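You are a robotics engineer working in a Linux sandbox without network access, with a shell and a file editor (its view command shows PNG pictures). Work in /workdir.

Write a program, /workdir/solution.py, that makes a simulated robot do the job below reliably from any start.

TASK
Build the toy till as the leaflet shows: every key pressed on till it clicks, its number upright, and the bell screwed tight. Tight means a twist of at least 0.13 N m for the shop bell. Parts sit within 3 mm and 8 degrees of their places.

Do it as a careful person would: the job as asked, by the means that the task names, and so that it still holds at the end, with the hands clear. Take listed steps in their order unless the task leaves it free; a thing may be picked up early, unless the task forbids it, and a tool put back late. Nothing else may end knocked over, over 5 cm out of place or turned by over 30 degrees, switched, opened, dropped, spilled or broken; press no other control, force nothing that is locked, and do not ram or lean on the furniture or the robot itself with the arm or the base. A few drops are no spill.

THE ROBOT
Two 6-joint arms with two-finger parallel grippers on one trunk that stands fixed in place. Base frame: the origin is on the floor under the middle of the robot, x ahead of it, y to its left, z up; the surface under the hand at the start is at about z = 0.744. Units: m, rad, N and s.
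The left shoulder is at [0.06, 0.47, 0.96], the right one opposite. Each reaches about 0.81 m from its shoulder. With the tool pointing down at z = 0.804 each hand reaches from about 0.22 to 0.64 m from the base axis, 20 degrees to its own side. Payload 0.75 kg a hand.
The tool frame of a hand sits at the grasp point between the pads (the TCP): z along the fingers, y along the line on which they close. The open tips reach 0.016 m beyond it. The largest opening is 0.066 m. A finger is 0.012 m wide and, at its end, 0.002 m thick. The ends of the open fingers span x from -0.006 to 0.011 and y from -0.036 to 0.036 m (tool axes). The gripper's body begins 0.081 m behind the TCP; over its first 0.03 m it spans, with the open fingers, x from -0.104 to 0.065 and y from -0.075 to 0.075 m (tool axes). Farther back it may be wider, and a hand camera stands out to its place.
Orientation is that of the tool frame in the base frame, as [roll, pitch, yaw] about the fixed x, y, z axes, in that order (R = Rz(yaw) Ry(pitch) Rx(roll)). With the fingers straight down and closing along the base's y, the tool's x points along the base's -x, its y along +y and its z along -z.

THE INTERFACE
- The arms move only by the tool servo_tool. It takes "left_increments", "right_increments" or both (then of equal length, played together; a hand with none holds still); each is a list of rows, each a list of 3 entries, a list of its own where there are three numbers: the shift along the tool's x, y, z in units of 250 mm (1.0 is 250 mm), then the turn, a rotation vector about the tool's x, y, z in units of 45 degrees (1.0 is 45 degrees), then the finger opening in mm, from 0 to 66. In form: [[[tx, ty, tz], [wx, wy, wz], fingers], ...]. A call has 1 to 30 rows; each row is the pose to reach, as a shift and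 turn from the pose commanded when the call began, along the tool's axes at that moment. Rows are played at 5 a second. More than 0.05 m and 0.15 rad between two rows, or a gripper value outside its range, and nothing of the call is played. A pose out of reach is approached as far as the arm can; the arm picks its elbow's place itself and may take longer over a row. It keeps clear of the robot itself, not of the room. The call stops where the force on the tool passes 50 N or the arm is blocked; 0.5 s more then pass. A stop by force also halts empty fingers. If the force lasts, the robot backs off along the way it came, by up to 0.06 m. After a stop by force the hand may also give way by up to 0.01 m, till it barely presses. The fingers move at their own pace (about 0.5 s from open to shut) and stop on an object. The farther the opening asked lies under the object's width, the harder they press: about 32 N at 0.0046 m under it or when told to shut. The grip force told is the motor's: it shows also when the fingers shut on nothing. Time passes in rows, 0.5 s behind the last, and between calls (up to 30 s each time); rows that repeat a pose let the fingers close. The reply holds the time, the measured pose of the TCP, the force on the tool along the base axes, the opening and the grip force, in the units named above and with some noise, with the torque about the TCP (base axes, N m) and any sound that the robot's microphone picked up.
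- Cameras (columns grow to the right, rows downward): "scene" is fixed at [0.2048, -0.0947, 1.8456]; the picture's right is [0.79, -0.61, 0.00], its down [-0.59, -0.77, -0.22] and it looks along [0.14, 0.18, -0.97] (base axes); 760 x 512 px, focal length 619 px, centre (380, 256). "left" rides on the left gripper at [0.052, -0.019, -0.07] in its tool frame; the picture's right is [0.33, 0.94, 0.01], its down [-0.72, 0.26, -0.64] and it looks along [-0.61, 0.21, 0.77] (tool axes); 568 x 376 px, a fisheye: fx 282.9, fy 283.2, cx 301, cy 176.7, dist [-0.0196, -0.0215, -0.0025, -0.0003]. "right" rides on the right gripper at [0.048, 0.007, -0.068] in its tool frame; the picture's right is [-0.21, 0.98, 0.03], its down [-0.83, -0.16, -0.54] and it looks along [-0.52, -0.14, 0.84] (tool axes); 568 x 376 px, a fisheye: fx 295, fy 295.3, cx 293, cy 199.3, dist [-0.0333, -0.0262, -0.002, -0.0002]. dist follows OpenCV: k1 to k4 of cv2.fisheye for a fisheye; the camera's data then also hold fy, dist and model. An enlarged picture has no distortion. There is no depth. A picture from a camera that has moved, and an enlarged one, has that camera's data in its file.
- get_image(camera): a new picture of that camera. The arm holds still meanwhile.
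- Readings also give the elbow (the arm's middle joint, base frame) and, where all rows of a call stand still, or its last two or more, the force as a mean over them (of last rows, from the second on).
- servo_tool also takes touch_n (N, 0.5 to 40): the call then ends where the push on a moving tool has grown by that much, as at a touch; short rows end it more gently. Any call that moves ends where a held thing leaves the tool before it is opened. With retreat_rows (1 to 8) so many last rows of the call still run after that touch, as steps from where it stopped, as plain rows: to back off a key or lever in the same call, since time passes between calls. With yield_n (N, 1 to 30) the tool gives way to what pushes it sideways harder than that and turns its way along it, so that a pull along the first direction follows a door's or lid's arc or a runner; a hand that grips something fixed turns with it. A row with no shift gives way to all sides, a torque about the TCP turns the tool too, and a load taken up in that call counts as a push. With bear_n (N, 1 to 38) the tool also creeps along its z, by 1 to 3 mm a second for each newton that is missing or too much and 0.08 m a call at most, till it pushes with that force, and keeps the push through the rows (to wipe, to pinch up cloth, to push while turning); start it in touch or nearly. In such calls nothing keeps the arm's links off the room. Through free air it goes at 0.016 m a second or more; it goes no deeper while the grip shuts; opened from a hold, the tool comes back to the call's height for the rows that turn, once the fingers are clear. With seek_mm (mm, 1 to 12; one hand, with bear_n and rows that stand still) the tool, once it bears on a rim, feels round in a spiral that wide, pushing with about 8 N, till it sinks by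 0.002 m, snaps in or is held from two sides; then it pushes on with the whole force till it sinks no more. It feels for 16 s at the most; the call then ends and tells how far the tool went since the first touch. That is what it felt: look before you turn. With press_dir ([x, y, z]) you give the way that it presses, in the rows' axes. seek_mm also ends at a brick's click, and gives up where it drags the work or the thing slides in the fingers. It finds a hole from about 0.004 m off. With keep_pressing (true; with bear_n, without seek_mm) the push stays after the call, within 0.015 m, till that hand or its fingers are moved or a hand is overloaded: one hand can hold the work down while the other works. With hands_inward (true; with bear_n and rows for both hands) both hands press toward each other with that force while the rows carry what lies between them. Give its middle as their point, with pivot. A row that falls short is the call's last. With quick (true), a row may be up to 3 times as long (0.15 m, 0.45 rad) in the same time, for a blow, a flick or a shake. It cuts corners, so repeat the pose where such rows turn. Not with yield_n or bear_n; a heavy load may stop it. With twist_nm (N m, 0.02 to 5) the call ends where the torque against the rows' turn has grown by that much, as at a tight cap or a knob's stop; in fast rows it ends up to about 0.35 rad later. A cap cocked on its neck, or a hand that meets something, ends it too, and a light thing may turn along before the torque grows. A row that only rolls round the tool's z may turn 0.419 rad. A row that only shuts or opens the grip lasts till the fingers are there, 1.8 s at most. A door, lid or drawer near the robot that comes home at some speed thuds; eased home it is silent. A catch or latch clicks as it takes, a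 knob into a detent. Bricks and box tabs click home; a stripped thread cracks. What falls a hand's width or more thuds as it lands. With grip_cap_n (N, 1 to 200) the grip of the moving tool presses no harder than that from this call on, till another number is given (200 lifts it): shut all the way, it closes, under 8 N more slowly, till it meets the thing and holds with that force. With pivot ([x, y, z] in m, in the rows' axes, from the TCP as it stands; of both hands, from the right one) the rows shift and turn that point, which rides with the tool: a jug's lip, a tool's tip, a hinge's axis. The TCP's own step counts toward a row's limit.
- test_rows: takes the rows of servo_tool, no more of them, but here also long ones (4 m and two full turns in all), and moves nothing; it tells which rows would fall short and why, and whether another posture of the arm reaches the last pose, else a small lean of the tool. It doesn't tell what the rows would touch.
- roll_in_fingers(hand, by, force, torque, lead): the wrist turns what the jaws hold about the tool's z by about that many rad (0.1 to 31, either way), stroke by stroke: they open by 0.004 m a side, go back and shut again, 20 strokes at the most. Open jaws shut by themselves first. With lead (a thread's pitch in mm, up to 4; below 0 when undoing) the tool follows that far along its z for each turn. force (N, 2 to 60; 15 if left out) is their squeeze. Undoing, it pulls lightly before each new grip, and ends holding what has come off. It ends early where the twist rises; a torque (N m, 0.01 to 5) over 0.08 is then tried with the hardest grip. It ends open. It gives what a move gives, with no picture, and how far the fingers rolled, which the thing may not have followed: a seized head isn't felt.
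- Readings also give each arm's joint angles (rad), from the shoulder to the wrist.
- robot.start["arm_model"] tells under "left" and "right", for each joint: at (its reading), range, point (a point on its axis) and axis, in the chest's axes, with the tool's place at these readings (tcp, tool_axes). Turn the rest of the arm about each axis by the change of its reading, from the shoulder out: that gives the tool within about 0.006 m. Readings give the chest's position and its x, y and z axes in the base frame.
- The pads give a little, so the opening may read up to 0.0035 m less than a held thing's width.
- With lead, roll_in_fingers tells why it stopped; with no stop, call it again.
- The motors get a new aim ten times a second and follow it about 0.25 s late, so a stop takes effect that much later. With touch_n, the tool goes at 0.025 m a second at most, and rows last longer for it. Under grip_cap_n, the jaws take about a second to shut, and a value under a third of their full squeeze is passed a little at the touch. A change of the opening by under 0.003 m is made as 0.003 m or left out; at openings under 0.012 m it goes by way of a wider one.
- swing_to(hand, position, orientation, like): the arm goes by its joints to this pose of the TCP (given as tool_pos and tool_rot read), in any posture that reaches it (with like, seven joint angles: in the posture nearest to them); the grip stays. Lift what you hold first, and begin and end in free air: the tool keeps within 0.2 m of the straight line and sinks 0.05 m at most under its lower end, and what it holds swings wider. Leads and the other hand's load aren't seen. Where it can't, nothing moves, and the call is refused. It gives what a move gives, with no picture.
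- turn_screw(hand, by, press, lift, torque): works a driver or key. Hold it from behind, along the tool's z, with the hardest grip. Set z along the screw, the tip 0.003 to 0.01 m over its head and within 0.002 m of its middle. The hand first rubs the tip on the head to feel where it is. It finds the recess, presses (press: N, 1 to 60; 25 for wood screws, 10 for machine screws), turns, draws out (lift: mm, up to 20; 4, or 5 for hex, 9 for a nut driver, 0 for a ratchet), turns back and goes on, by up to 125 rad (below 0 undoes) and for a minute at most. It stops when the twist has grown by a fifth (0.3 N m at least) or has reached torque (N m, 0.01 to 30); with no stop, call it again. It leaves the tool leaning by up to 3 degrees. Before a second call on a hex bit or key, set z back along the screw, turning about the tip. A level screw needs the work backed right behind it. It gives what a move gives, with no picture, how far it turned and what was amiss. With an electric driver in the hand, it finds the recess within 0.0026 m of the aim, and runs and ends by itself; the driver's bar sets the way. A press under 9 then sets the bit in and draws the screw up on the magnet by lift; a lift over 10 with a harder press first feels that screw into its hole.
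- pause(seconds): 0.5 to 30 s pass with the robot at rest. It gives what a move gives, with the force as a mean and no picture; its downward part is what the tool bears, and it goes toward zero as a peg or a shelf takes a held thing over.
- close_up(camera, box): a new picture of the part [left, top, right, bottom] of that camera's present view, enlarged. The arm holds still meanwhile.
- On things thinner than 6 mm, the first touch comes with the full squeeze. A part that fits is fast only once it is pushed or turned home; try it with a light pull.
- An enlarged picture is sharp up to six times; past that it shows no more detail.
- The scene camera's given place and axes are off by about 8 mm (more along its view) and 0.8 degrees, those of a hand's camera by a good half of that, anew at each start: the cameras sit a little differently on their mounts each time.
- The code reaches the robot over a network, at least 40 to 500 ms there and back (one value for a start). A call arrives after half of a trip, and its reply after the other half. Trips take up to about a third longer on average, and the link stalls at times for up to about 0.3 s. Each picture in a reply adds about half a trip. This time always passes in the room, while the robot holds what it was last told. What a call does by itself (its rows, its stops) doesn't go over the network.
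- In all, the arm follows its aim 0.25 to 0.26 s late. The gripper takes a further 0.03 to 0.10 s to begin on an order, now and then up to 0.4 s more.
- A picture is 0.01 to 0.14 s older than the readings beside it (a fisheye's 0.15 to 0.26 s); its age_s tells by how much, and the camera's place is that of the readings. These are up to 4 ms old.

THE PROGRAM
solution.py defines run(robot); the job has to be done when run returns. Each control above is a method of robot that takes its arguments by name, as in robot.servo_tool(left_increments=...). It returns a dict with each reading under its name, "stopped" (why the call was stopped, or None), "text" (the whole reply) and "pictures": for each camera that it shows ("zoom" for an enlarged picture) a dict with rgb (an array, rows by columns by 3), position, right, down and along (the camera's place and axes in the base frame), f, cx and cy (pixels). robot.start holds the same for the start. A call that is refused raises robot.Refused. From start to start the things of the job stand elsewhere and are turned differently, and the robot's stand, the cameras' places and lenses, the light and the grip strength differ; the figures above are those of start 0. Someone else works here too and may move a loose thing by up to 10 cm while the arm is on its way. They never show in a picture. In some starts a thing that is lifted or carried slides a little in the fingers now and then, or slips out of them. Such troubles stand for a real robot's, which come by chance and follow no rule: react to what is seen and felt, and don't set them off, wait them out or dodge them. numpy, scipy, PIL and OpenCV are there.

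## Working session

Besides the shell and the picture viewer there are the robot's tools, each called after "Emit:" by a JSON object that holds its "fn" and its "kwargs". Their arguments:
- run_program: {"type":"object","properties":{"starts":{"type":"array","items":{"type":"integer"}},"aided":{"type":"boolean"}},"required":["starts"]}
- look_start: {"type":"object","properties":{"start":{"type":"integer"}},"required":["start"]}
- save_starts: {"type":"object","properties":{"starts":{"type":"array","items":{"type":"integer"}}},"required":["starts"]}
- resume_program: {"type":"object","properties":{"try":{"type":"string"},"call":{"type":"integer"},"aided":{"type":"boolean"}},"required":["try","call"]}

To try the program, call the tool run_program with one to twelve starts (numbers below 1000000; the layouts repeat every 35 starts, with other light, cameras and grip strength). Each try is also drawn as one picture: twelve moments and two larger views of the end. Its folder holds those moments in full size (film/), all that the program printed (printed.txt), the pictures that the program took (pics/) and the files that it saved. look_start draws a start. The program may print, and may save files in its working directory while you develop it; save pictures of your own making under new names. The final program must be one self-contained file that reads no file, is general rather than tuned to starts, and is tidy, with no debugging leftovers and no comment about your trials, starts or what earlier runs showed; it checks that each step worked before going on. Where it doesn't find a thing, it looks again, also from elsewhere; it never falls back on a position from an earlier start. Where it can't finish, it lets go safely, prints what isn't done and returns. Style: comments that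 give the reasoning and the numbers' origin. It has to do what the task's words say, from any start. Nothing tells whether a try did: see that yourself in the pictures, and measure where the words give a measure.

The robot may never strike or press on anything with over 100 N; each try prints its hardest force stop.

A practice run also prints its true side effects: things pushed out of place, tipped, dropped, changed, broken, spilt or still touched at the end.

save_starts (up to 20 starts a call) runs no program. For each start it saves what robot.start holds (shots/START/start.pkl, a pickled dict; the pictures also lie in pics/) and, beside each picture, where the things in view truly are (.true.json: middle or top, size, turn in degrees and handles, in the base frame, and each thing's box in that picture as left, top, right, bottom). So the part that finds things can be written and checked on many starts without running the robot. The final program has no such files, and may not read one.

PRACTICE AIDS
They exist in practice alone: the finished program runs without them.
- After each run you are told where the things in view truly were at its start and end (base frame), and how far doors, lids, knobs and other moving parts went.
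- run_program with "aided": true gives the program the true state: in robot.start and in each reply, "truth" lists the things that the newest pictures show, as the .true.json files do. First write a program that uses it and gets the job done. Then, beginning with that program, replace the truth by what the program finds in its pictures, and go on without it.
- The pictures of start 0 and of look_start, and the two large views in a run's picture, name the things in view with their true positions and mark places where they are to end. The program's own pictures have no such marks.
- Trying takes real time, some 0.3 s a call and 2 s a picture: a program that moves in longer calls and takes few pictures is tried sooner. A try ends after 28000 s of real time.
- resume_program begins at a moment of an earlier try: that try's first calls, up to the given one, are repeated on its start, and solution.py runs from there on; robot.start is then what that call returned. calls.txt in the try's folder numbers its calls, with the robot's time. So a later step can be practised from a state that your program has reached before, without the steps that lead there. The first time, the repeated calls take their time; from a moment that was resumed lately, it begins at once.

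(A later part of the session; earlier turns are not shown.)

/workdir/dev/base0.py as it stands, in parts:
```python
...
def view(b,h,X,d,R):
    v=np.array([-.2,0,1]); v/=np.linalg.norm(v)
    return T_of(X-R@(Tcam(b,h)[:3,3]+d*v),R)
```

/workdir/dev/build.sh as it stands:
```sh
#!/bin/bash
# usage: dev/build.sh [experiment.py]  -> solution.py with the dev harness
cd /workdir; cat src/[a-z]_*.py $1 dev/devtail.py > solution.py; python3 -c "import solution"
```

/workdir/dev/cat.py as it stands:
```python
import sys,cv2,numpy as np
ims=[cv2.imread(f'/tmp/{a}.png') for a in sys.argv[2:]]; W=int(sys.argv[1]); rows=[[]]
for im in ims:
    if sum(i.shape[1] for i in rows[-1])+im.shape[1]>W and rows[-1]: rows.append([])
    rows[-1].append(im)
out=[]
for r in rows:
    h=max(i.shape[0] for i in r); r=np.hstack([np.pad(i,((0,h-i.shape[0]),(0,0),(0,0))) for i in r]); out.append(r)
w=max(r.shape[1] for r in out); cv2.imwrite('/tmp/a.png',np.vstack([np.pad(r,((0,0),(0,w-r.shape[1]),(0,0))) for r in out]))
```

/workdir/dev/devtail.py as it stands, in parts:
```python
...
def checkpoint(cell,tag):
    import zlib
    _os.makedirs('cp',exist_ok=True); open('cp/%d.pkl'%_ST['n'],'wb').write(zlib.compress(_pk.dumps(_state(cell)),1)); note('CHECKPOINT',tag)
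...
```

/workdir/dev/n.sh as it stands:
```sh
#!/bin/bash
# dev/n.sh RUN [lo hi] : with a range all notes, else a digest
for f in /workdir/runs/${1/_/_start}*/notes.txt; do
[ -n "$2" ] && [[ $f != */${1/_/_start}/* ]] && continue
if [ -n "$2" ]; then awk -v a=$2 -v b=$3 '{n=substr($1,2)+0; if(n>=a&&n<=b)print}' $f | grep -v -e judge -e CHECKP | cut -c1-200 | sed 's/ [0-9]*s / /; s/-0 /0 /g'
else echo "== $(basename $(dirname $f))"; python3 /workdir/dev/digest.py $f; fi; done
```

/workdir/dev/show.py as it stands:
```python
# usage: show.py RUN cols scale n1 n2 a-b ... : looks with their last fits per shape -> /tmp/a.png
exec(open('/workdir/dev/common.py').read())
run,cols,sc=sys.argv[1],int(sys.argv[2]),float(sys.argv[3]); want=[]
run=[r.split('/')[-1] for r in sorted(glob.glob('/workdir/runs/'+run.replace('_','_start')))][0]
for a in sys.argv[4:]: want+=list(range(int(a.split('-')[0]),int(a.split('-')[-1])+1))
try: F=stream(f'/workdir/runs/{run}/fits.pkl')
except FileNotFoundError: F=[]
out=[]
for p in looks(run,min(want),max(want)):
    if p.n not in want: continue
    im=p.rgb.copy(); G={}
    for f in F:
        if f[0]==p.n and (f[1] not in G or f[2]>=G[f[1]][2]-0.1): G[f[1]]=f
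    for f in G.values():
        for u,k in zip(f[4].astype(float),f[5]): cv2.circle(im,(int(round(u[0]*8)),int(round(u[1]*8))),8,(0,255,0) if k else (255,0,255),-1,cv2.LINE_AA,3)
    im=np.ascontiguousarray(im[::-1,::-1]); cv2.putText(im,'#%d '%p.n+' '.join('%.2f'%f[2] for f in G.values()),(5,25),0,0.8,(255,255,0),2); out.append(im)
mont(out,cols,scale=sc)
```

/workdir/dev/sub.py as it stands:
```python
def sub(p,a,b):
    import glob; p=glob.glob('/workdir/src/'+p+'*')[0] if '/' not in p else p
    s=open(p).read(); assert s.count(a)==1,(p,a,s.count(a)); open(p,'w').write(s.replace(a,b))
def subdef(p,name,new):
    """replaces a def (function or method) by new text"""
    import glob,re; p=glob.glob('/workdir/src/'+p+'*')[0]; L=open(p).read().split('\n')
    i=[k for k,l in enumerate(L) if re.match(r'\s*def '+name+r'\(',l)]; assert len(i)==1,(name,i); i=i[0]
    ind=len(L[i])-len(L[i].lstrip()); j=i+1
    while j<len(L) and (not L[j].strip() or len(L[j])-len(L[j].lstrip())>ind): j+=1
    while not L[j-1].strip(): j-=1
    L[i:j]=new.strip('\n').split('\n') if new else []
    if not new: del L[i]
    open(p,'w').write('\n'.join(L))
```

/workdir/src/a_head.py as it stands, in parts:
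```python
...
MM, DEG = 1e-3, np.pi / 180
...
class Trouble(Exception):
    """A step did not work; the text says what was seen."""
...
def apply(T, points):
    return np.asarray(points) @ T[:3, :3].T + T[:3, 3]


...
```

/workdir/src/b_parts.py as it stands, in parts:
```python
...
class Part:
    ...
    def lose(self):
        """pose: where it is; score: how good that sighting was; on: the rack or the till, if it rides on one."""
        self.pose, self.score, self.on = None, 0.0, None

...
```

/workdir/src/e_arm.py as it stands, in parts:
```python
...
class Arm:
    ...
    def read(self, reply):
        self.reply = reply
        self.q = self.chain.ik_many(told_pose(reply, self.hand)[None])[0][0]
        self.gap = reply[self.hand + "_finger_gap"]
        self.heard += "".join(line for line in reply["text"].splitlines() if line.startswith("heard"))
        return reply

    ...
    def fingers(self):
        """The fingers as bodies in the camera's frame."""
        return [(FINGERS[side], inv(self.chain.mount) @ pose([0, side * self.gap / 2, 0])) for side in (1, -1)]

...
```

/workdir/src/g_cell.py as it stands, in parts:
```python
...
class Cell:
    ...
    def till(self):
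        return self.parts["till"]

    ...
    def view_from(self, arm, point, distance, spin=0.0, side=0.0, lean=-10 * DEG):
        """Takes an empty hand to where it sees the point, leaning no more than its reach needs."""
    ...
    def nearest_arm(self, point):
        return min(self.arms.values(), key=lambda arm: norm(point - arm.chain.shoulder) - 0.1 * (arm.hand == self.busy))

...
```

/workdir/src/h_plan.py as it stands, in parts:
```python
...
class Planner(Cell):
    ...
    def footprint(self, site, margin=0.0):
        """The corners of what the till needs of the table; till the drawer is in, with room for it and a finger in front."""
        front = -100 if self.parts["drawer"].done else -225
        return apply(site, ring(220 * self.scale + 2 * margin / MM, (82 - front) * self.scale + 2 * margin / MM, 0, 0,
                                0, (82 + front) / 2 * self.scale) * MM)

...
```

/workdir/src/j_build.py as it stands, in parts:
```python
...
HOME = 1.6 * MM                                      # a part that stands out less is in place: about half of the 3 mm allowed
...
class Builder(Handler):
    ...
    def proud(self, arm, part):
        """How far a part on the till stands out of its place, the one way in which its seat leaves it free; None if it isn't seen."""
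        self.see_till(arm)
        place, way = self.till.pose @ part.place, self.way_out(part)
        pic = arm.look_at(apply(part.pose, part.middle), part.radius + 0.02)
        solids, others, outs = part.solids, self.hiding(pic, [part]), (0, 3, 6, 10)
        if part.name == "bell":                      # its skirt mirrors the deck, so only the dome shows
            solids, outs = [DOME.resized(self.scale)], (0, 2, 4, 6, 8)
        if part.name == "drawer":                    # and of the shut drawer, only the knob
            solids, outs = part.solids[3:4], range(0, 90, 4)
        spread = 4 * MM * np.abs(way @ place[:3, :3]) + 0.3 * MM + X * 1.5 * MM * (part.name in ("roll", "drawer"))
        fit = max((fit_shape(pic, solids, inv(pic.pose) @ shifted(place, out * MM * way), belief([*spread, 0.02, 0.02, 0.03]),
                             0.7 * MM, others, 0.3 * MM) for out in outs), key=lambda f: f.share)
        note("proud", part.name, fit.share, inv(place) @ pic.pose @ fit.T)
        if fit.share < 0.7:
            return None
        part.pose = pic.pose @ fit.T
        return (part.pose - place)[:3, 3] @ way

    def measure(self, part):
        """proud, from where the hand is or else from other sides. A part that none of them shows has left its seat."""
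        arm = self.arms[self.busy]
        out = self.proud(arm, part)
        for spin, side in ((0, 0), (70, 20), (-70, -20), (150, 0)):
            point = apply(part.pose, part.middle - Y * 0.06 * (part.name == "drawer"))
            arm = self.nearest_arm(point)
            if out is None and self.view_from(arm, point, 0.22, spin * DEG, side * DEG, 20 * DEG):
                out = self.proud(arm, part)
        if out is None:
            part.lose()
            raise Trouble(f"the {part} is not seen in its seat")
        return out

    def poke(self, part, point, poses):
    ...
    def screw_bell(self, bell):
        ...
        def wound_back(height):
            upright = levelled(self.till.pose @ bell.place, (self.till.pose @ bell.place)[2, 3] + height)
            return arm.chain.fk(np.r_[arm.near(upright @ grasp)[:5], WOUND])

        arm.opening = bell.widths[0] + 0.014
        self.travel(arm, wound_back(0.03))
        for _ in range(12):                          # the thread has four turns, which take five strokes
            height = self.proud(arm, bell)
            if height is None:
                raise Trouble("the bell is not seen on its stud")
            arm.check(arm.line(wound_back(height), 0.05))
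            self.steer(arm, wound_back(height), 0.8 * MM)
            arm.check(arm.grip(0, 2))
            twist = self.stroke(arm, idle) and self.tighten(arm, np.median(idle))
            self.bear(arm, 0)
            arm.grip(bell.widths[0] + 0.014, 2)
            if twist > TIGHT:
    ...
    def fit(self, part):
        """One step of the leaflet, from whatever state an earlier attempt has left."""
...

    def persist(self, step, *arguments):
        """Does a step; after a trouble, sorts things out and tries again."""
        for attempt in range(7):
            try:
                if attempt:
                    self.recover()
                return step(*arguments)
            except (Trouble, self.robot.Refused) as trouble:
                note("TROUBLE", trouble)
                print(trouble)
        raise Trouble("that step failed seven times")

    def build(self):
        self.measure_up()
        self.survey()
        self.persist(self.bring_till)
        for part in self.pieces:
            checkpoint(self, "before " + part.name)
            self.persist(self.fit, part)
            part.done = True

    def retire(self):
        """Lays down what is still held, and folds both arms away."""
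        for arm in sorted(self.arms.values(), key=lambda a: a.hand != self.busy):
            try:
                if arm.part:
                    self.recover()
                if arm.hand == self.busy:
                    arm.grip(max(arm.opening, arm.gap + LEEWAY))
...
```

```bash
cd /workdir; dev/n.sh 026_40 0 10000 | grep -v see_till | cut -c1-110 | head -70
```

```text
#856 plan roll right 1.7 5 <717.8 -316.4 774.2 y156.7 t142.7> None
#861 see_again roll 0.85 [0.73 -0.69 0 0 0 0.33]
#864 steer 1 [-0.45 -0.09 1.2]
#865 grip roll 28.8 30 30.7
#867 see_held roll 1 28.8 [0.79 0.21 2.7 0.34 1.2 2.4]
#871 see_held roll 0.95 28.8 [0.02 0 0.01 0.18 2.1 0.11]
#874 steer 1 [0.44 -0.19 -1.4]
#875 slide_in roll 2 <-0.8 -0.2 -0.2 y-0.1 t0.3>
#880 proud roll 1 <0.1 -0.3 0.8 y-0.1 t0.6>
#880 plan post right 0.19 1.3 <575.8 -249.3 792.8 y-151.3 t164.4> None
#883 see_again post 1 [-0.91 -0.95 0.01 0.02 0.01 2.5]
#885 steer 0 [-0.8 -0.85 0.95]
#886 grip post 20 20.9 31.1
#888 see_held post 0.99 20 [-0.48 -0.14 0.42 -5.6 -2.3 -1.2]
#891 see_held post 0.99 20 [0.12 0.03 -0.13 -0.1 -0.56 0.61]
#897 steer 4 [0.67 0.17 1.6]
#898 slide_in post 2 <-0.4 0.5 -0.8 y179.8 t0.3>
#899 slide_in post 10 <-0.7 0.3 1.4 y-179.9 t0.2>
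#900 slide_in post 18 <0.7 1.3 1.8 y179.7 t0.5>
#901 slide_in post 27 <0.3 1.1 -1.0 y-180.0 t0.3>
#906 proud post 1 <-0.0 -0.2 0.2 y0.3 t0.2>
#906 plan display right 0.18 1.4 <459.4 -299.3 780.2 y150.2 t165.2> None
#909 see_again display 0.47 [-0.21 0.65 0 0 0 -0.14]
#911 steer 0 [-0.66 -0.39 -0.28]
#912 grip display 21.6 22.8 31.4
#914 see_held display 0.97 21.6 [-0.34 -0.11 0.15 5.6 -5.1 1.4]
#918 see_held display 0.99 21.6 [1.2 0.07 4.7 -4.9 0.56 1]
#921 steer 1 [-0.36 -0.3 -0.95]
#922 slide_in display 2 <0.5 1.2 -0.1 y-0.0 t0.3>
#923 slide_in display 10 <0.3 -0.3 0.1 y-0.1 t0.2>
#928 proud display 1 <0.3 -0.1 0.1 y-0.1 t0.6>
```

View /workdir/runs/026_start40/film.png

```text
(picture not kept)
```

```bash
cd /workdir && ls runs/026_start40 runs/026_start40/film; cat runs/026_start40/printed.txt | head
```

```text
runs/026_start40:
calls.pkl
calls.txt
cp
film
film.png
fits.pkl
looks.pkl
notes.txt
pics
printed.txt
solution.py

runs/026_start40/film:
00_0s.png
01_46s.png
02_94s.png
03_136s.png
04_218s.png
05_341s.png
06_529s.png
07_693s.png
08_856s.png
09_1001s.png
10_1233s.png
11_1454s.png
real 130 s, cpu 3 s
```

```bash
cd /workdir && export OMP_NUM_THREADS=1; cat > /tmp/e.py <<'E'
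exec(open('/workdir/dev/sub.py').read())
subdef('j_build','measure','''
    def measure(self, part):
        """proud, from where the hand is or else from other sides; a doubtful case gets a second view."""
        outs = [self.proud(self.arms[self.busy], part)]
        for spin, side in ((0, 0), (70, 20), (-70, -20), (150, 0)):
            point = apply(part.pose, part.middle - Y * 0.06 * (part.name == "drawer"))
            arm = self.nearest_arm(point)
            if np.isfinite(outs).sum() < 1 + (HOME < min(outs) < 2 * HOME) and self.view_from(arm, point, 0.22, spin * DEG, side * DEG, 20 * DEG):
                outs.append(self.proud(arm, part))
        if np.isinf(min(outs)):
            part.lose()
            raise Trouble(f"the {part} is not seen in its seat")
        return min(outs)
''')
sub('j_build',"leaves it free; None if it isn't seen.","leaves it free; infinite if it isn't seen.")
sub('j_build','''        if fit.share < 0.7:
            return None''','''        if fit.share < 0.7:
            return np.inf''')
sub('j_build','if height is None:','if np.isinf(height):')
sub('j_build','''            part.done = True

''','''            part.done = True
        checkpoint(self, "built")
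        for part in self.pieces:                     # what has no catch may have been knocked since it went in
            if not part.clicked:
                part.done = False
                self.persist(self.inspect, part)
                part.done = True

''')
sub('j_build','''    def persist(self''','''    def inspect(self, part):
        point = apply(part.pose, part.middle - Y * 0.06 * (part.name == "drawer"))
        self.view_from(self.nearest_arm(point), point, 0.22, 0, 0, 20 * DEG)
        self.fit(part)

    def persist(self''')
sub('h_plan','if self.parts["drawer"].done else','if self.parts["drawer"].on else')
E
python3 /tmp/e.py; dev/build.sh
```

```text
(no output)
```

Emit:
{"fn": "run_program", "kwargs": {"starts": [60,61,62,63,64,65,66,67]}}

```text
start 60: the program ran to its end; ended at 443 s after 349 calls; force stops 0; side effects: till cash is still touched; picture: runs/027_start60/film.png
truly, at the start (base frame, m): till body middle [0.537, 0.008, 0.782], turned -74.0 degrees; cash insert middle [0.538, 0.337, 0.758], turned -166.0 degrees; display post middle [0.337, -0.198, 0.775], turned -105.0 degrees; price display middle [0.606, -0.438, 0.761], turned -19.0 degrees; paper roll middle [0.541, -0.348, 0.757], turned -80.0 degrees; gold play coin middle [0.401, -0.287, 0.762], turned 105.0 degrees; silver play coin middle [0.428, -0.385, 0.76], turned 105.0 degrees; brown play coin middle [0.415, -0.337, 0.758], turned 105.0 degrees; number five key middle [0.298, 0.055, 0.748], turned 36.0 degrees; number seven key middle [0.56, 0.213, 0.748], turned 101.0 degrees; number two key middle [0.302, 0.133, 0.748], turned 37.0 degrees; number nine key middle [0.373, -0.024, 0.748], turned -113.0 degrees; number one key middle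 [0.437, 0.147, 0.748], turned -108.0 degrees; number zero key middle [0.326, 0.103, 0.748], turned -149.0 degrees; number eight key middle [0.324, 0.0, 0.748], turned -127.0 degrees; number three key middle [0.36, 0.197, 0.748], turned 28.0 degrees
truly, at the end (base frame, m): till body middle [0.386, 0.039, 0.782], turned -180.0 degrees; cash insert middle [0.383, 0.221, 0.976], turned -179.0 degrees; display post middle [0.337, -0.198, 0.775], turned -105.0 degrees; price display middle [0.606, -0.438, 0.761], turned -19.0 degrees; paper roll middle [0.541, -0.348, 0.757], turned -80.0 degrees; gold play coin middle [0.401, -0.287, 0.762], turned 105.0 degrees; silver play coin middle [0.428, -0.385, 0.76], turned 105.0 degrees; brown play coin middle [0.415, -0.337, 0.758], turned 105.0 degrees; number five key middle [0.411, 0.411, 0.748], turned 120.0 degrees; number seven key middle [0.56, 0.213, 0.748], turned 101.0 degrees; number two key middle [0.392, 0.34, 0.748], turned 120.0 degrees; number nine key middle [0.349, -0.115, 0.748], turned -126.0 degrees; number one key middle [0.498, 0.482, 0.748], turned -119.0 degrees; number zero key middle [0.339, 0.324, 0.748], turned -120.0 degrees; number eight key middle [0.458, 0.443, 0.748], turned -60.0 degrees; number three key middle [0.425, 0.49, 0.748], turned 151.0 degrees
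the till is not seen where it was
there is no place to lay the drawer down
there is no place to lay the drawer down
there is no place to lay the drawer down
there is no place to lay the drawer down
there is no place to lay the drawer down
there is no place to lay the drawer down
Stopped: that step failed seven times. Not done: drawer, bell, key 7, key 8, key 9, key 4, key 5, key 6, key 1, key 2, key 3, key 0, key total, brown coin, silver coin, gold coin, roll, post, display
there is no place to lay the drawer down
real 417 s, cpu 24 s

start 61: the program ran to its end; ended at 1012 s after 899 calls; force stops 0; side effects: none; picture: runs/027_start61/film.png
truly, at the start (base frame, m): till body middle [0.548, -0.082, 0.769], turned -103.0 degrees; cash insert middle [0.602, 0.226, 0.748], turned -10.0 degrees; display post middle [0.499, -0.471, 0.764], turned -6.0 degrees; price display middle [0.604, -0.412, 0.751], turned -91.0 degrees; paper roll middle [0.408, -0.167, 0.747], turned 42.0 degrees; gold play coin middle [0.414, -0.284, 0.752], turned 99.0 degrees; silver play coin middle [0.428, -0.375, 0.75], turned -78.0 degrees; brown play coin middle [0.421, -0.33, 0.748], turned 99.0 degrees; number five key middle [0.469, 0.47, 0.738], turned 45.0 degrees; number seven key middle [0.496, 0.124, 0.738], turned 74.0 degrees; number two key middle [0.474, 0.27, 0.738], turned -157.0 degrees; number nine key middle [0.295, 0.417, 0.738], turned -93.0 degrees; number one key middle [0.349, 0.031, 0.738], turned 59.0 degrees; number zero key middle [0.426, -0.034, 0.738], turned -17.0 degrees; number eight key middle [0.314, -0.076, 0.738], turned 162.0 degrees; number three key middle [0.462, 0.157, 0.738], turned 114.0 degrees
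truly, at the end (base frame, m): till body middle [0.41, -0.012, 0.769], turned -168.0 degrees; cash insert middle [0.403, 0.022, 0.754], turned -168.0 degrees; display post middle [0.499, -0.471, 0.764], turned -6.0 degrees; price display middle [0.604, -0.412, 0.751], turned -91.0 degrees; paper roll middle [0.408, -0.167, 0.747], turned 42.0 degrees; gold play coin middle [0.414, -0.284, 0.752], turned 99.0 degrees; silver play coin middle [0.428, -0.375, 0.75], turned -78.0 degrees; brown play coin middle [0.421, -0.33, 0.748], turned 99.0 degrees; number five key middle [0.469, 0.47, 0.738], turned 45.0 degrees; number seven key middle [0.398, 0.427, 0.738], turned -180.0 degrees; number two key middle [0.474, 0.27, 0.738], turned -157.0 degrees; number nine key middle [0.295, 0.417, 0.738], turned -93.0 degrees; number one key middle [0.358, 0.346, 0.738], turned -30.0 degrees; number zero key middle [0.325, -0.165, 0.738], turned -62.0 degrees; number eight key middle [0.303, -0.127, 0.738], turned -180.0 degrees; number three key middle [0.392, 0.282, 0.738], turned 150.0 degrees
the bell could not be taken
the bell could not be taken
the bell could not be taken
the bell could not be taken
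the bell could not be taken
the bell could not be taken
the bell could not be taken
Stopped: that step failed seven times. Not done: bell, key 7, key 8, key 9, key 4, key 5, key 6, key 1, key 2, key 3, key 0, key total, brown coin, silver coin, gold coin, roll, post, display
real 965 s, cpu 44 s

start 62: the program ran to its end; ended at 1528 s after 1102 calls; force stops 0; side effects: none; picture: runs/027_start62/film.png
truly, at the start (base frame, m): till body middle [0.48, -0.068, 0.768], turned -80.0 degrees; cash insert middle [0.565, 0.237, 0.747], turned -78.0 degrees; display post middle [0.509, -0.57, 0.762], turned 29.0 degrees; price display middle [0.287, -0.284, 0.749], turned 74.0 degrees; paper roll middle [0.26, -0.085, 0.745], turned -74.0 degrees; gold play coin middle [0.369, -0.243, 0.75], turned -93.0 degrees; silver play coin middle [0.368, -0.335, 0.748], turned 89.0 degrees; brown play coin middle [0.369, -0.29, 0.746], turned 89.0 degrees; number five key middle [0.422, 0.125, 0.737], turned -125.0 degrees; number seven key middle [0.356, -0.041, 0.737], turned -167.0 degrees; number two key middle [0.584, 0.1, 0.737], turned 15.0 degrees; number nine key middle [0.351, 0.217, 0.737], turned 143.0 degrees; number one key middle [0.315, 0.421, 0.737], turned -31.0 degrees; number zero key middle [0.417, 0.082, 0.737], turned 6.0 degrees; number eight key middle [0.265, 0.201, 0.737], turned -165.0 degrees; number three key middle [0.247, 0.355, 0.737], turned -128.0 degrees
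truly, at the end (base frame, m): till body middle [0.354, 0.014, 0.768], turned 180.0 degrees; cash insert middle [0.355, 0.049, 0.752], turned 180.0 degrees; display post middle [0.401, -0.044, 0.812], turned 0.0 degrees; price display middle [0.401, -0.044, 0.851], turned -180.0 degrees; paper roll middle [0.277, -0.036, 0.798], turned -1.0 degrees; gold play coin middle [0.276, 0.018, 0.795], turned -2.0 degrees; silver play coin middle [0.277, 0.048, 0.793], turned 178.0 degrees; brown play coin middle [0.276, 0.077, 0.791], turned 178.0 degrees; number five key middle [0.401, 0.036, 0.786], turned 180.0 degrees; number seven key middle [0.436, 0.0, 0.786], turned 179.0 degrees; number two key middle [0.401, 0.071, 0.786], turned 180.0 degrees; number nine key middle [0.366, 0.001, 0.786], turned 180.0 degrees; number one key middle [0.436, 0.07, 0.786], turned -180.0 degrees; number zero key middle [0.329, 0.071, 0.786], turned 179.0 degrees; number eight key middle [0.401, 0.0, 0.786], turned 180.0 degrees; number three key middle [0.366, 0.071, 0.786], turned 180.0 degrees
the fingers shut to 0.0 mm on the key 4
bell: tightened with 0.44 N m
the gold coin doesn't go into its seat
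The till is built.
real 1652 s, cpu 47 s

start 63: the program ran to its end; ended at 815 s after 513 calls; force stops 1, the hardest at 50 N; side effects: none; picture: runs/027_start63/film.png
truly, at the start (base frame, m): till body middle [0.534, 0.08, 0.77], turned -84.0 degrees; cash insert middle [0.529, 0.422, 0.748], turned 129.0 degrees; display post middle [0.673, 0.114, 0.764], turned 133.0 degrees; price display middle [0.584, -0.19, 0.751], turned 131.0 degrees; paper roll middle [0.343, -0.106, 0.747], turned 82.0 degrees; gold play coin middle [0.372, -0.289, 0.752], turned -92.0 degrees; silver play coin middle [0.375, -0.196, 0.75], turned -92.0 degrees; brown play coin middle [0.374, -0.243, 0.748], turned 88.0 degrees; number five key middle [0.398, 0.207, 0.739], turned -93.0 degrees; number seven key middle [0.396, 0.12, 0.739], turned 93.0 degrees; number two key middle [0.31, 0.196, 0.739], turned -95.0 degrees; number nine key middle [0.293, 0.393, 0.739], turned 5.0 degrees; number one key middle [0.568, 0.287, 0.739], turned -178.0 degrees; number zero key middle [0.32, 0.248, 0.739], turned 35.0 degrees; number eight key middle [0.434, 0.235, 0.739], turned 162.0 degrees; number three key middle [0.379, -0.014, 0.739], turned -36.0 degrees
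truly, at the end (base frame, m): till body middle [0.398, 0.022, 0.77], turned 180.0 degrees; cash insert middle [0.538, 0.436, 0.748], turned -120.0 degrees; display post middle [0.673, 0.114, 0.764], turned 133.0 degrees; price display middle [0.584, -0.19, 0.751], turned 131.0 degrees; paper roll middle [0.343, -0.106, 0.747], turned 82.0 degrees; gold play coin middle [0.372, -0.289, 0.752], turned -92.0 degrees; silver play coin middle [0.375, -0.196, 0.75], turned -92.0 degrees; brown play coin middle [0.374, -0.243, 0.748], turned 88.0 degrees; number five key middle [0.389, 0.272, 0.739], turned -60.0 degrees; number seven key middle [0.491, 0.29, 0.739], turned 179.0 degrees; number two key middle [0.307, 0.282, 0.739], turned -120.0 degrees; number nine key middle [0.293, 0.393, 0.739], turned 5.0 degrees; number one key middle [0.568, 0.287, 0.739], turned -178.0 degrees; number zero key middle [0.428, 0.304, 0.739], turned 120.0 degrees; number eight key middle [0.356, 0.305, 0.739], turned 119.0 degrees; number three key middle [0.339, 0.362, 0.739], turned -120.0 degrees
the left arm was stopped: stopped in row 7 (left hand): the force on the tool passed its limit at 50 N (the readings are from after the stop); the commanded pose is now the measured one
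the till is not seen where it was
the till is not seen where it was
the till is not seen where it was
the till is not seen where it was
the till is not seen where it was
the till is not seen where it was
the till is not seen where it was
Stopped: that step failed seven times. Not done: drawer, bell, key 7, key 8, key 9, key 4, key 5, key 6, key 1, key 2, key 3, key 0, key total, brown coin, silver coin, gold coin, roll, post, display
real 687 s, cpu 30 s

start 64: the program ran to its end; ended at 846 s after 583 calls; force stops 0; side effects: none; picture: runs/027_start64/film.png
truly, at the start (base frame, m): till body middle [0.561, -0.237, 0.776], turned -88.0 degrees; cash insert middle [0.586, -0.001, 0.753], turned 11.0 degrees; display post middle [0.623, -0.601, 0.77], turned -79.0 degrees; price display middle [0.336, -0.361, 0.756], turned -152.0 degrees; paper roll middle [0.364, -0.272, 0.751], turned 143.0 degrees; gold play coin middle [0.354, -0.54, 0.757], turned 76.0 degrees; silver play coin middle [0.377, -0.442, 0.755], turned 76.0 degrees; brown play coin middle [0.365, -0.492, 0.753], turned 76.0 degrees; number five key middle [0.423, 0.063, 0.743], turned 25.0 degrees; number seven key middle [0.404, -0.214, 0.743], turned 60.0 degrees; number two key middle [0.427, -0.33, 0.743], turned -64.0 degrees; number nine key middle [0.359, -0.162, 0.743], turned -20.0 degrees; number one key middle [0.377, 0.215, 0.743], turned 118.0 degrees; number zero key middle [0.315, -0.108, 0.743], turned 46.0 degrees; number eight key middle [0.532, 0.179, 0.743], turned -147.0 degrees; number three key middle [0.404, -0.038, 0.743], turned -66.0 degrees
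truly, at the end (base frame, m): till body middle [0.398, -0.062, 0.776], turned -165.0 degrees; cash insert middle [0.49, -0.615, 0.753], turned 0.0 degrees; display post middle [0.623, -0.601, 0.77], turned -79.0 degrees; price display middle [0.336, -0.361, 0.756], turned -152.0 degrees; paper roll middle [0.364, -0.272, 0.751], turned 143.0 degrees; gold play coin middle [0.354, -0.54, 0.757], turned 76.0 degrees; silver play coin middle [0.377, -0.442, 0.755], turned 76.0 degrees; brown play coin middle [0.365, -0.492, 0.753], turned 76.0 degrees; number five key middle [0.364, 0.318, 0.743], turned -30.0 degrees; number seven key middle [0.404, -0.214, 0.743], turned 60.0 degrees; number two key middle [0.427, -0.33, 0.743], turned -64.0 degrees; number nine key middle [0.427, -0.483, 0.743], turned -90.0 degrees; number one key middle [0.377, 0.215, 0.743], turned 118.0 degrees; number zero key middle [0.3, -0.253, 0.743], turned 90.0 degrees; number eight key middle [0.532, 0.179, 0.743], turned -147.0 degrees; number three key middle [0.347, -0.212, 0.743], turned -61.0 degrees
the fingers shut to 36.7 mm on the key 4
the fingers shut to 0.0 mm on the key 4
the till is not seen where it was
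the till is not seen where it was
the till is not seen where it was
the till is not seen where it was
the till is not seen where it was
the till is not seen where it was
the till is not seen where it was
Stopped: that step failed seven times. Not done: drawer, bell, key 7, key 8, key 9, key 4, key 5, key 6, key 1, key 2, key 3, key 0, key total, brown coin, silver coin, gold coin, roll, post, display
real 787 s, cpu 33 s

start 65: the program ran to its end; ended at 3850 s after 935 calls; force stops 0; side effects: none; picture: runs/027_start65/film.png
truly, at the start (base frame, m): till body middle [0.424, -0.052, 0.786], turned -118.0 degrees; cash insert middle [0.471, 0.27, 0.765], turned -90.0 degrees; display post middle [0.453, -0.401, 0.78], turned 70.0 degrees; price display middle [0.439, -0.496, 0.768], turned -51.0 degrees; paper roll middle [0.276, -0.023, 0.764], turned 148.0 degrees; gold play coin middle [0.273, -0.342, 0.769], turned -100.0 degrees; silver play coin middle [0.288, -0.253, 0.767], turned -100.0 degrees; brown play coin middle [0.28, -0.299, 0.765], turned 80.0 degrees; number five key middle [0.266, 0.171, 0.756], turned 126.0 degrees; number seven key middle [0.346, 0.13, 0.756], turned 87.0 degrees; number two key middle [0.232, 0.147, 0.756], turned 28.0 degrees; number nine key middle [0.347, 0.24, 0.756], turned 109.0 degrees; number one key middle [0.627, 0.339, 0.756], turned 64.0 degrees; number zero key middle [0.41, 0.375, 0.756], turned 23.0 degrees; number eight key middle [0.675, 0.16, 0.756], turned 142.0 degrees; number three key middle [0.274, 0.112, 0.756], turned -68.0 degrees
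truly, at the end (base frame, m): till body middle [0.357, -0.025, 0.786], turned -179.0 degrees; cash insert middle [0.356, 0.049, 0.771], turned 2.0 degrees; display post middle [0.453, -0.401, 0.78], turned 70.0 degrees; price display middle [0.439, -0.496, 0.768], turned -51.0 degrees; paper roll middle [0.296, -0.169, 0.764], turned 60.0 degrees; gold play coin middle [0.273, -0.342, 0.769], turned -100.0 degrees; silver play coin middle [0.288, -0.253, 0.767], turned -100.0 degrees; brown play coin middle [0.28, -0.299, 0.765], turned 80.0 degrees; number five key middle [0.423, 0.495, 0.756], turned -150.0 degrees; number seven key middle [0.357, 0.463, 0.756], turned 90.0 degrees; number two key middle [0.355, 0.317, 0.756], turned 120.0 degrees; number nine key middle [0.347, 0.24, 0.756], turned 109.0 degrees; number one key middle [0.627, 0.339, 0.756], turned 64.0 degrees; number zero key middle [0.41, 0.375, 0.756], turned 23.0 degrees; number eight key middle [0.675, 0.16, 0.756], turned 142.0 degrees; number three key middle [0.494, 0.494, 0.756], turned -31.0 degrees
the drawer is not seen in its seat
the drawer is not to be found
the drawer is not to be found
the drawer is not to be found
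the drawer is not to be found
the drawer is not to be found
the drawer is not to be found
Stopped: that step failed seven times. Not done: drawer, bell, key 7, key 8, key 9, key 4, key 5, key 6, key 1, key 2, key 3, key 0, key total, brown coin, silver coin, gold coin, roll, post, display
real 5000 s, cpu 2843 s

start 66: the program ran to its end; ended at 2263 s after 1727 calls; force stops 0; side effects: none; picture: runs/027_start66/film.png
truly, at the start (base frame, m): till body middle [0.448, -0.123, 0.78], turned 153.0 degrees; cash insert middle [0.653, 0.194, 0.756], turned 6.0 degrees; display post middle [0.467, -0.266, 0.773], turned 115.0 degrees; price display middle [0.551, -0.473, 0.76], turned -120.0 degrees; paper roll middle [0.357, -0.315, 0.755], turned -94.0 degrees; gold play coin middle [0.405, -0.459, 0.76], turned 110.0 degrees; silver play coin middle [0.439, -0.552, 0.758], turned 110.0 degrees; brown play coin middle [0.422, -0.507, 0.756], turned 110.0 degrees; number five key middle [0.497, 0.14, 0.746], turned 160.0 degrees; number seven key middle [0.365, 0.209, 0.746], turned 87.0 degrees; number two key middle [0.333, 0.143, 0.746], turned 11.0 degrees; number nine key middle [0.378, 0.057, 0.746], turned -65.0 degrees; number one key middle [0.522, 0.025, 0.746], turned 24.0 degrees; number zero key middle [0.309, 0.333, 0.746], turned -54.0 degrees; number eight key middle [0.512, 0.337, 0.746], turned 145.0 degrees; number three key middle [0.451, 0.017, 0.746], turned -126.0 degrees
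truly, at the end (base frame, m): till body middle [0.387, -0.036, 0.78], turned -166.0 degrees; cash insert middle [0.379, 0.0, 0.763], turned -166.0 degrees; display post middle [0.467, -0.266, 0.773], turned 115.0 degrees; price display middle [0.551, -0.473, 0.76], turned -120.0 degrees; paper roll middle [0.357, -0.315, 0.755], turned -94.0 degrees; gold play coin middle [0.405, -0.459, 0.76], turned 110.0 degrees; silver play coin middle [0.439, -0.552, 0.758], turned 110.0 degrees; brown play coin middle [0.422, -0.507, 0.756], turned 110.0 degrees; number five key middle [0.497, 0.14, 0.746], turned 160.0 degrees; number seven key middle [0.497, 0.216, 0.746], turned -179.0 degrees; number two key middle [0.412, 0.502, 0.746], turned 151.0 degrees; number nine key middle [0.374, 0.336, 0.746], turned -29.0 degrees; number one key middle [0.522, 0.025, 0.746], turned 24.0 degrees; number zero key middle [0.309, 0.333, 0.746], turned -54.0 degrees; number eight key middle [0.512, 0.337, 0.746], turned 145.0 degrees; number three key middle [0.344, 0.279, 0.746], turned 152.0 degrees
solution.py:1666: RuntimeWarning: invalid value encountered in multiply
  arm.grip(ways[np.argmin(self.crowding(arm, np.array([tool] * 4), ways + 4 * MM, others) * [1, 1, 1, 0] > 0)])
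the bell could not be taken
the bell could not be taken
the bell could not be taken
the bell could not be taken
the bell could not be taken
the bell could not be taken
the bell could not be taken
Stopped: that step failed seven times. Not done: bell, key 7, key 8, key 9, key 4, key 5, key 6, key 1, key 2, key 3, key 0, key total, brown coin, silver coin, gold coin, roll, post, display
real 1979 s, cpu 113 s

start 67: the program ran to its end; ended at 879 s after 613 calls; force stops 2, the hardest at 50 N; side effects: none; picture: runs/027_start67/film.png
truly, at the start (base frame, m): till body middle [0.464, 0.059, 0.775], turned -9.0 degrees; cash insert middle [0.438, 0.402, 0.753], turned -95.0 degrees; display post middle [0.285, -0.031, 0.769], turned 60.0 degrees; price display middle [0.41, -0.361, 0.756], turned -15.0 degrees; paper roll middle [0.618, -0.177, 0.751], turned -63.0 degrees; gold play coin middle [0.299, -0.21, 0.757], turned 102.0 degrees; silver play coin middle [0.278, -0.115, 0.754], turned 102.0 degrees; brown play coin middle [0.289, -0.164, 0.752], turned 102.0 degrees; number five key middle [0.325, 0.203, 0.743], turned 134.0 degrees; number seven key middle [0.262, 0.396, 0.743], turned -97.0 degrees; number two key middle [0.467, 0.294, 0.743], turned -106.0 degrees; number nine key middle [0.509, 0.194, 0.743], turned -123.0 degrees; number one key middle [0.282, 0.033, 0.743], turned 79.0 degrees; number zero key middle [0.253, 0.107, 0.743], turned 129.0 degrees; number eight key middle [0.524, 0.538, 0.743], turned 8.0 degrees; number three key middle [0.583, 0.33, 0.743], turned 80.0 degrees
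truly, at the end (base frame, m): till body middle [0.362, 0.06, 0.775], turned -180.0 degrees; cash insert middle [0.452, 0.416, 0.753], turned -90.0 degrees; display post middle [0.371, -0.162, 0.769], turned 89.0 degrees; price display middle [0.41, -0.361, 0.756], turned -15.0 degrees; paper roll middle [0.618, -0.177, 0.751], turned -63.0 degrees; gold play coin middle [0.299, -0.21, 0.757], turned 102.0 degrees; silver play coin middle [0.278, -0.115, 0.754], turned 102.0 degrees; brown play coin middle [0.289, -0.164, 0.752], turned 102.0 degrees; number five key middle [0.339, 0.337, 0.743], turned 150.0 degrees; number seven key middle [0.262, 0.396, 0.743], turned -97.0 degrees; number two key middle [0.537, 0.265, 0.743], turned -60.0 degrees; number nine key middle [0.509, 0.194, 0.743], turned -123.0 degrees; number one key middle [0.338, 0.465, 0.743], turned 180.0 degrees; number zero key middle [0.356, 0.529, 0.743], turned 150.0 degrees; number eight key middle [0.524, 0.538, 0.743], turned 8.0 degrees; number three key middle [0.583, 0.33, 0.743], turned 80.0 degrees
the left arm was stopped: stopped in row 6 (left hand): the force on the tool passed its limit at 50 N (the readings are from after the stop); the commanded pose is now the measured one
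the till is not seen where it was
the left arm was stopped: stopped in row 5 (left hand): the force on the tool passed its limit at 50 N (the readings are from after the stop); the commanded pose is now the measured one
the till is not seen where it was
the till is not seen where it was
the till is not seen where it was
the till is not seen where it was
the till is not seen where it was
the till is not seen where it was
the till is not seen where it was
Stopped: that step failed seven times. Not done: drawer, bell, key 7, key 8, key 9, key 4, key 5, key 6, key 1, key 2, key 3, key 0, key total, brown coin, silver coin, gold coin, roll, post, display
real 792 s, cpu 42 s
```

```bash
cd /workdir; dev/n.sh 027_; df -h /workdir | tail -1
```

```text
== 027_start60
#335 TROUBLE the till is not seen where it was 
#337 TROUBLE there is no place to lay the drawer down x6
#349 442s picks 10 | tries | proud 0
== 027_start61
#260 see_held 0 0.62 19.7 [-3.3 0.16 1.5 -0.32 0.16 -41.4] 
#402 find bell 0.71 <418.5 -499.0 739.1 y-11.0 t0.0> x52
#463 TROUBLE the bell could not be taken x7
#896 1007s picks 10 | tries drawer:4 | proud 1 drawer:-1.2
== 027_start62
#200 find display 0.99 <291.5 -280.6 748.7 y73.7 t0.0> 
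#244 TROUBLE the fingers shut to 0.0 mm on the key 4 
#253 find 4 0.94 <265.4 90.8 736.5 y28.7 t0.0> 
#948 TROUBLE the gold coin doesn't go into its seat 
#1100 1523s picks 30 | tries 6:2 silver:2 gold:13 | proud 19 drawer:-1.4 total:-2.0
== 027_start63
#336 [stopped in row 7 (left hand): the force on the tool passed its limit at 50 N (the readings are from after the stop); the com 
#336 TROUBLE the left arm was stopped: stopped in row 7 (left hand): the force on the tool passed its limit at 50 N (the readings  
#388 TROUBLE the till is not seen where it was x7
#402 find drawer 0.95 <545.8 435.7 731.3 y-120.0 t0.0> 
#510 809s picks 18 | tries | proud 0
== 027_start64
#226 see_held drawer 0.97 3.9 [3.2 0.78 2 -3 14.5 -7.2] 
#230 see_held drawer 0.89 3.9 [-1.9 -0.42 3.6 -21.5 7.2 -14.3] x8
#252 TROUBLE the fingers shut to 36.7 mm on the key 4 
#266 TROUBLE the fingers shut to 0.0 mm on the key 4 
#275 find 4 0.97 <383.1 -59.8 741.2 y68.1 t0.0> 
#308 find 9 0.97 <408.8 -123.0 741.2 y-20.6 t0.0> 
#334 find 3 0.92 <473.1 -80.8 741.2 y-10.5 t0.0> 
#343 find 4 0.94 <305.7 -131.7 744.3 y116.2 t90.0> 
#424 TROUBLE the till is not seen where it was x7
#580 840s picks 19 | tries | proud 0
== 027_start65
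#366 TROUBLE the drawer is not seen in its seat 
#459 find drawer 0 None x6
#459 TROUBLE the drawer is not to be found x6
#933 3822s picks 8 | tries drawer:6 | proud 1 drawer:-60.6
== 027_start66
#398 find bell 0.77 <292.4 -430.4 746.0 y5.0 t0.0> x54
#564 TROUBLE the bell could not be taken x7
#1724 2256s picks 7 | tries | proud 1 drawer:-1.6
== 027_start67
#256 find bell 0.6 <680.1 291.0 738.3 y2.9 t0.0> 
#364 [stopped in row 6 (left hand): the force on the tool passed its limit at 50 N (the readings are from after the stop); the com 
#364 TROUBLE the left arm was stopped: stopped in row 6 (left hand): the force on the tool passed its limit at 50 N (the readings  
#394 TROUBLE the till is not seen where it was x8
#425 [stopped in row 5 (left hand): the force on the tool passed its limit at 50 N (the readings are from after the stop); the com 
#425 TROUBLE the left arm was stopped: stopped in row 5 (left hand): the force on the tool passed its limit at 50 N (the readings  
#610 872s picks 16 | tries | proud 0
/dev/vda        252G  4.8G   77G   6% /
```

```bash
cd /workdir && export OMP_NUM_THREADS=1; for s in 60:335 63:388 64:424 67:394; do python3 dev/show.py 027_${s%:*} 1 0.6 ${s#*:}; cp /tmp/a.png /tmp/${s%:*}.png; dev/n.sh 027_${s%:*} $((${s#*:}-14)) ${s#*:} | grep -e plan -e see_till; done; for s in 61 62 65 66; do n=$(grep -A1 "held drawer" runs/027_start$s/notes.txt | tail -1 | cut -d' ' -f1 | tr -d '#'); python3 dev/show.py 027_$s 1 0.6 $n; cp /tmp/a.png /tmp/$s.png; done; python3 dev/cat.py 1400 60 63 64 67 61 62 65 66
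```

```text
#325 see_till 0.95 [0.99 0.03 -0.59 -1.3 -5 5.2]
#325 plan drawer left 0.05 0.87 <502.0 346.0 773.6 y104.5 t180.0> None
#335 see_till 0 [0 0 0 0 0 0]
#378 see_till 0.97 [1.1 -3.8 0.41 3.8 -1.3 3.1]
#378 plan drawer left 0.32 1.1 <523.8 453.1 763.4 y39.4 t180.0> None
#388 see_till 0 [0 0 0 0 0 0]
#413 see_till 0.96 [1.8 2.1 1.4 -3.2 -3.7 0.72]
#413 plan drawer right 0.8 2.8 <507.7 -569.9 765.3 y-0.0 t165.0> None
#424 see_till 0.53 [-0.37 0.26 0.31 0.03 -7.3 -3.5]
#394 see_till 0.42 [12.5 5.1 1.1 0.9 -7 -26]
```

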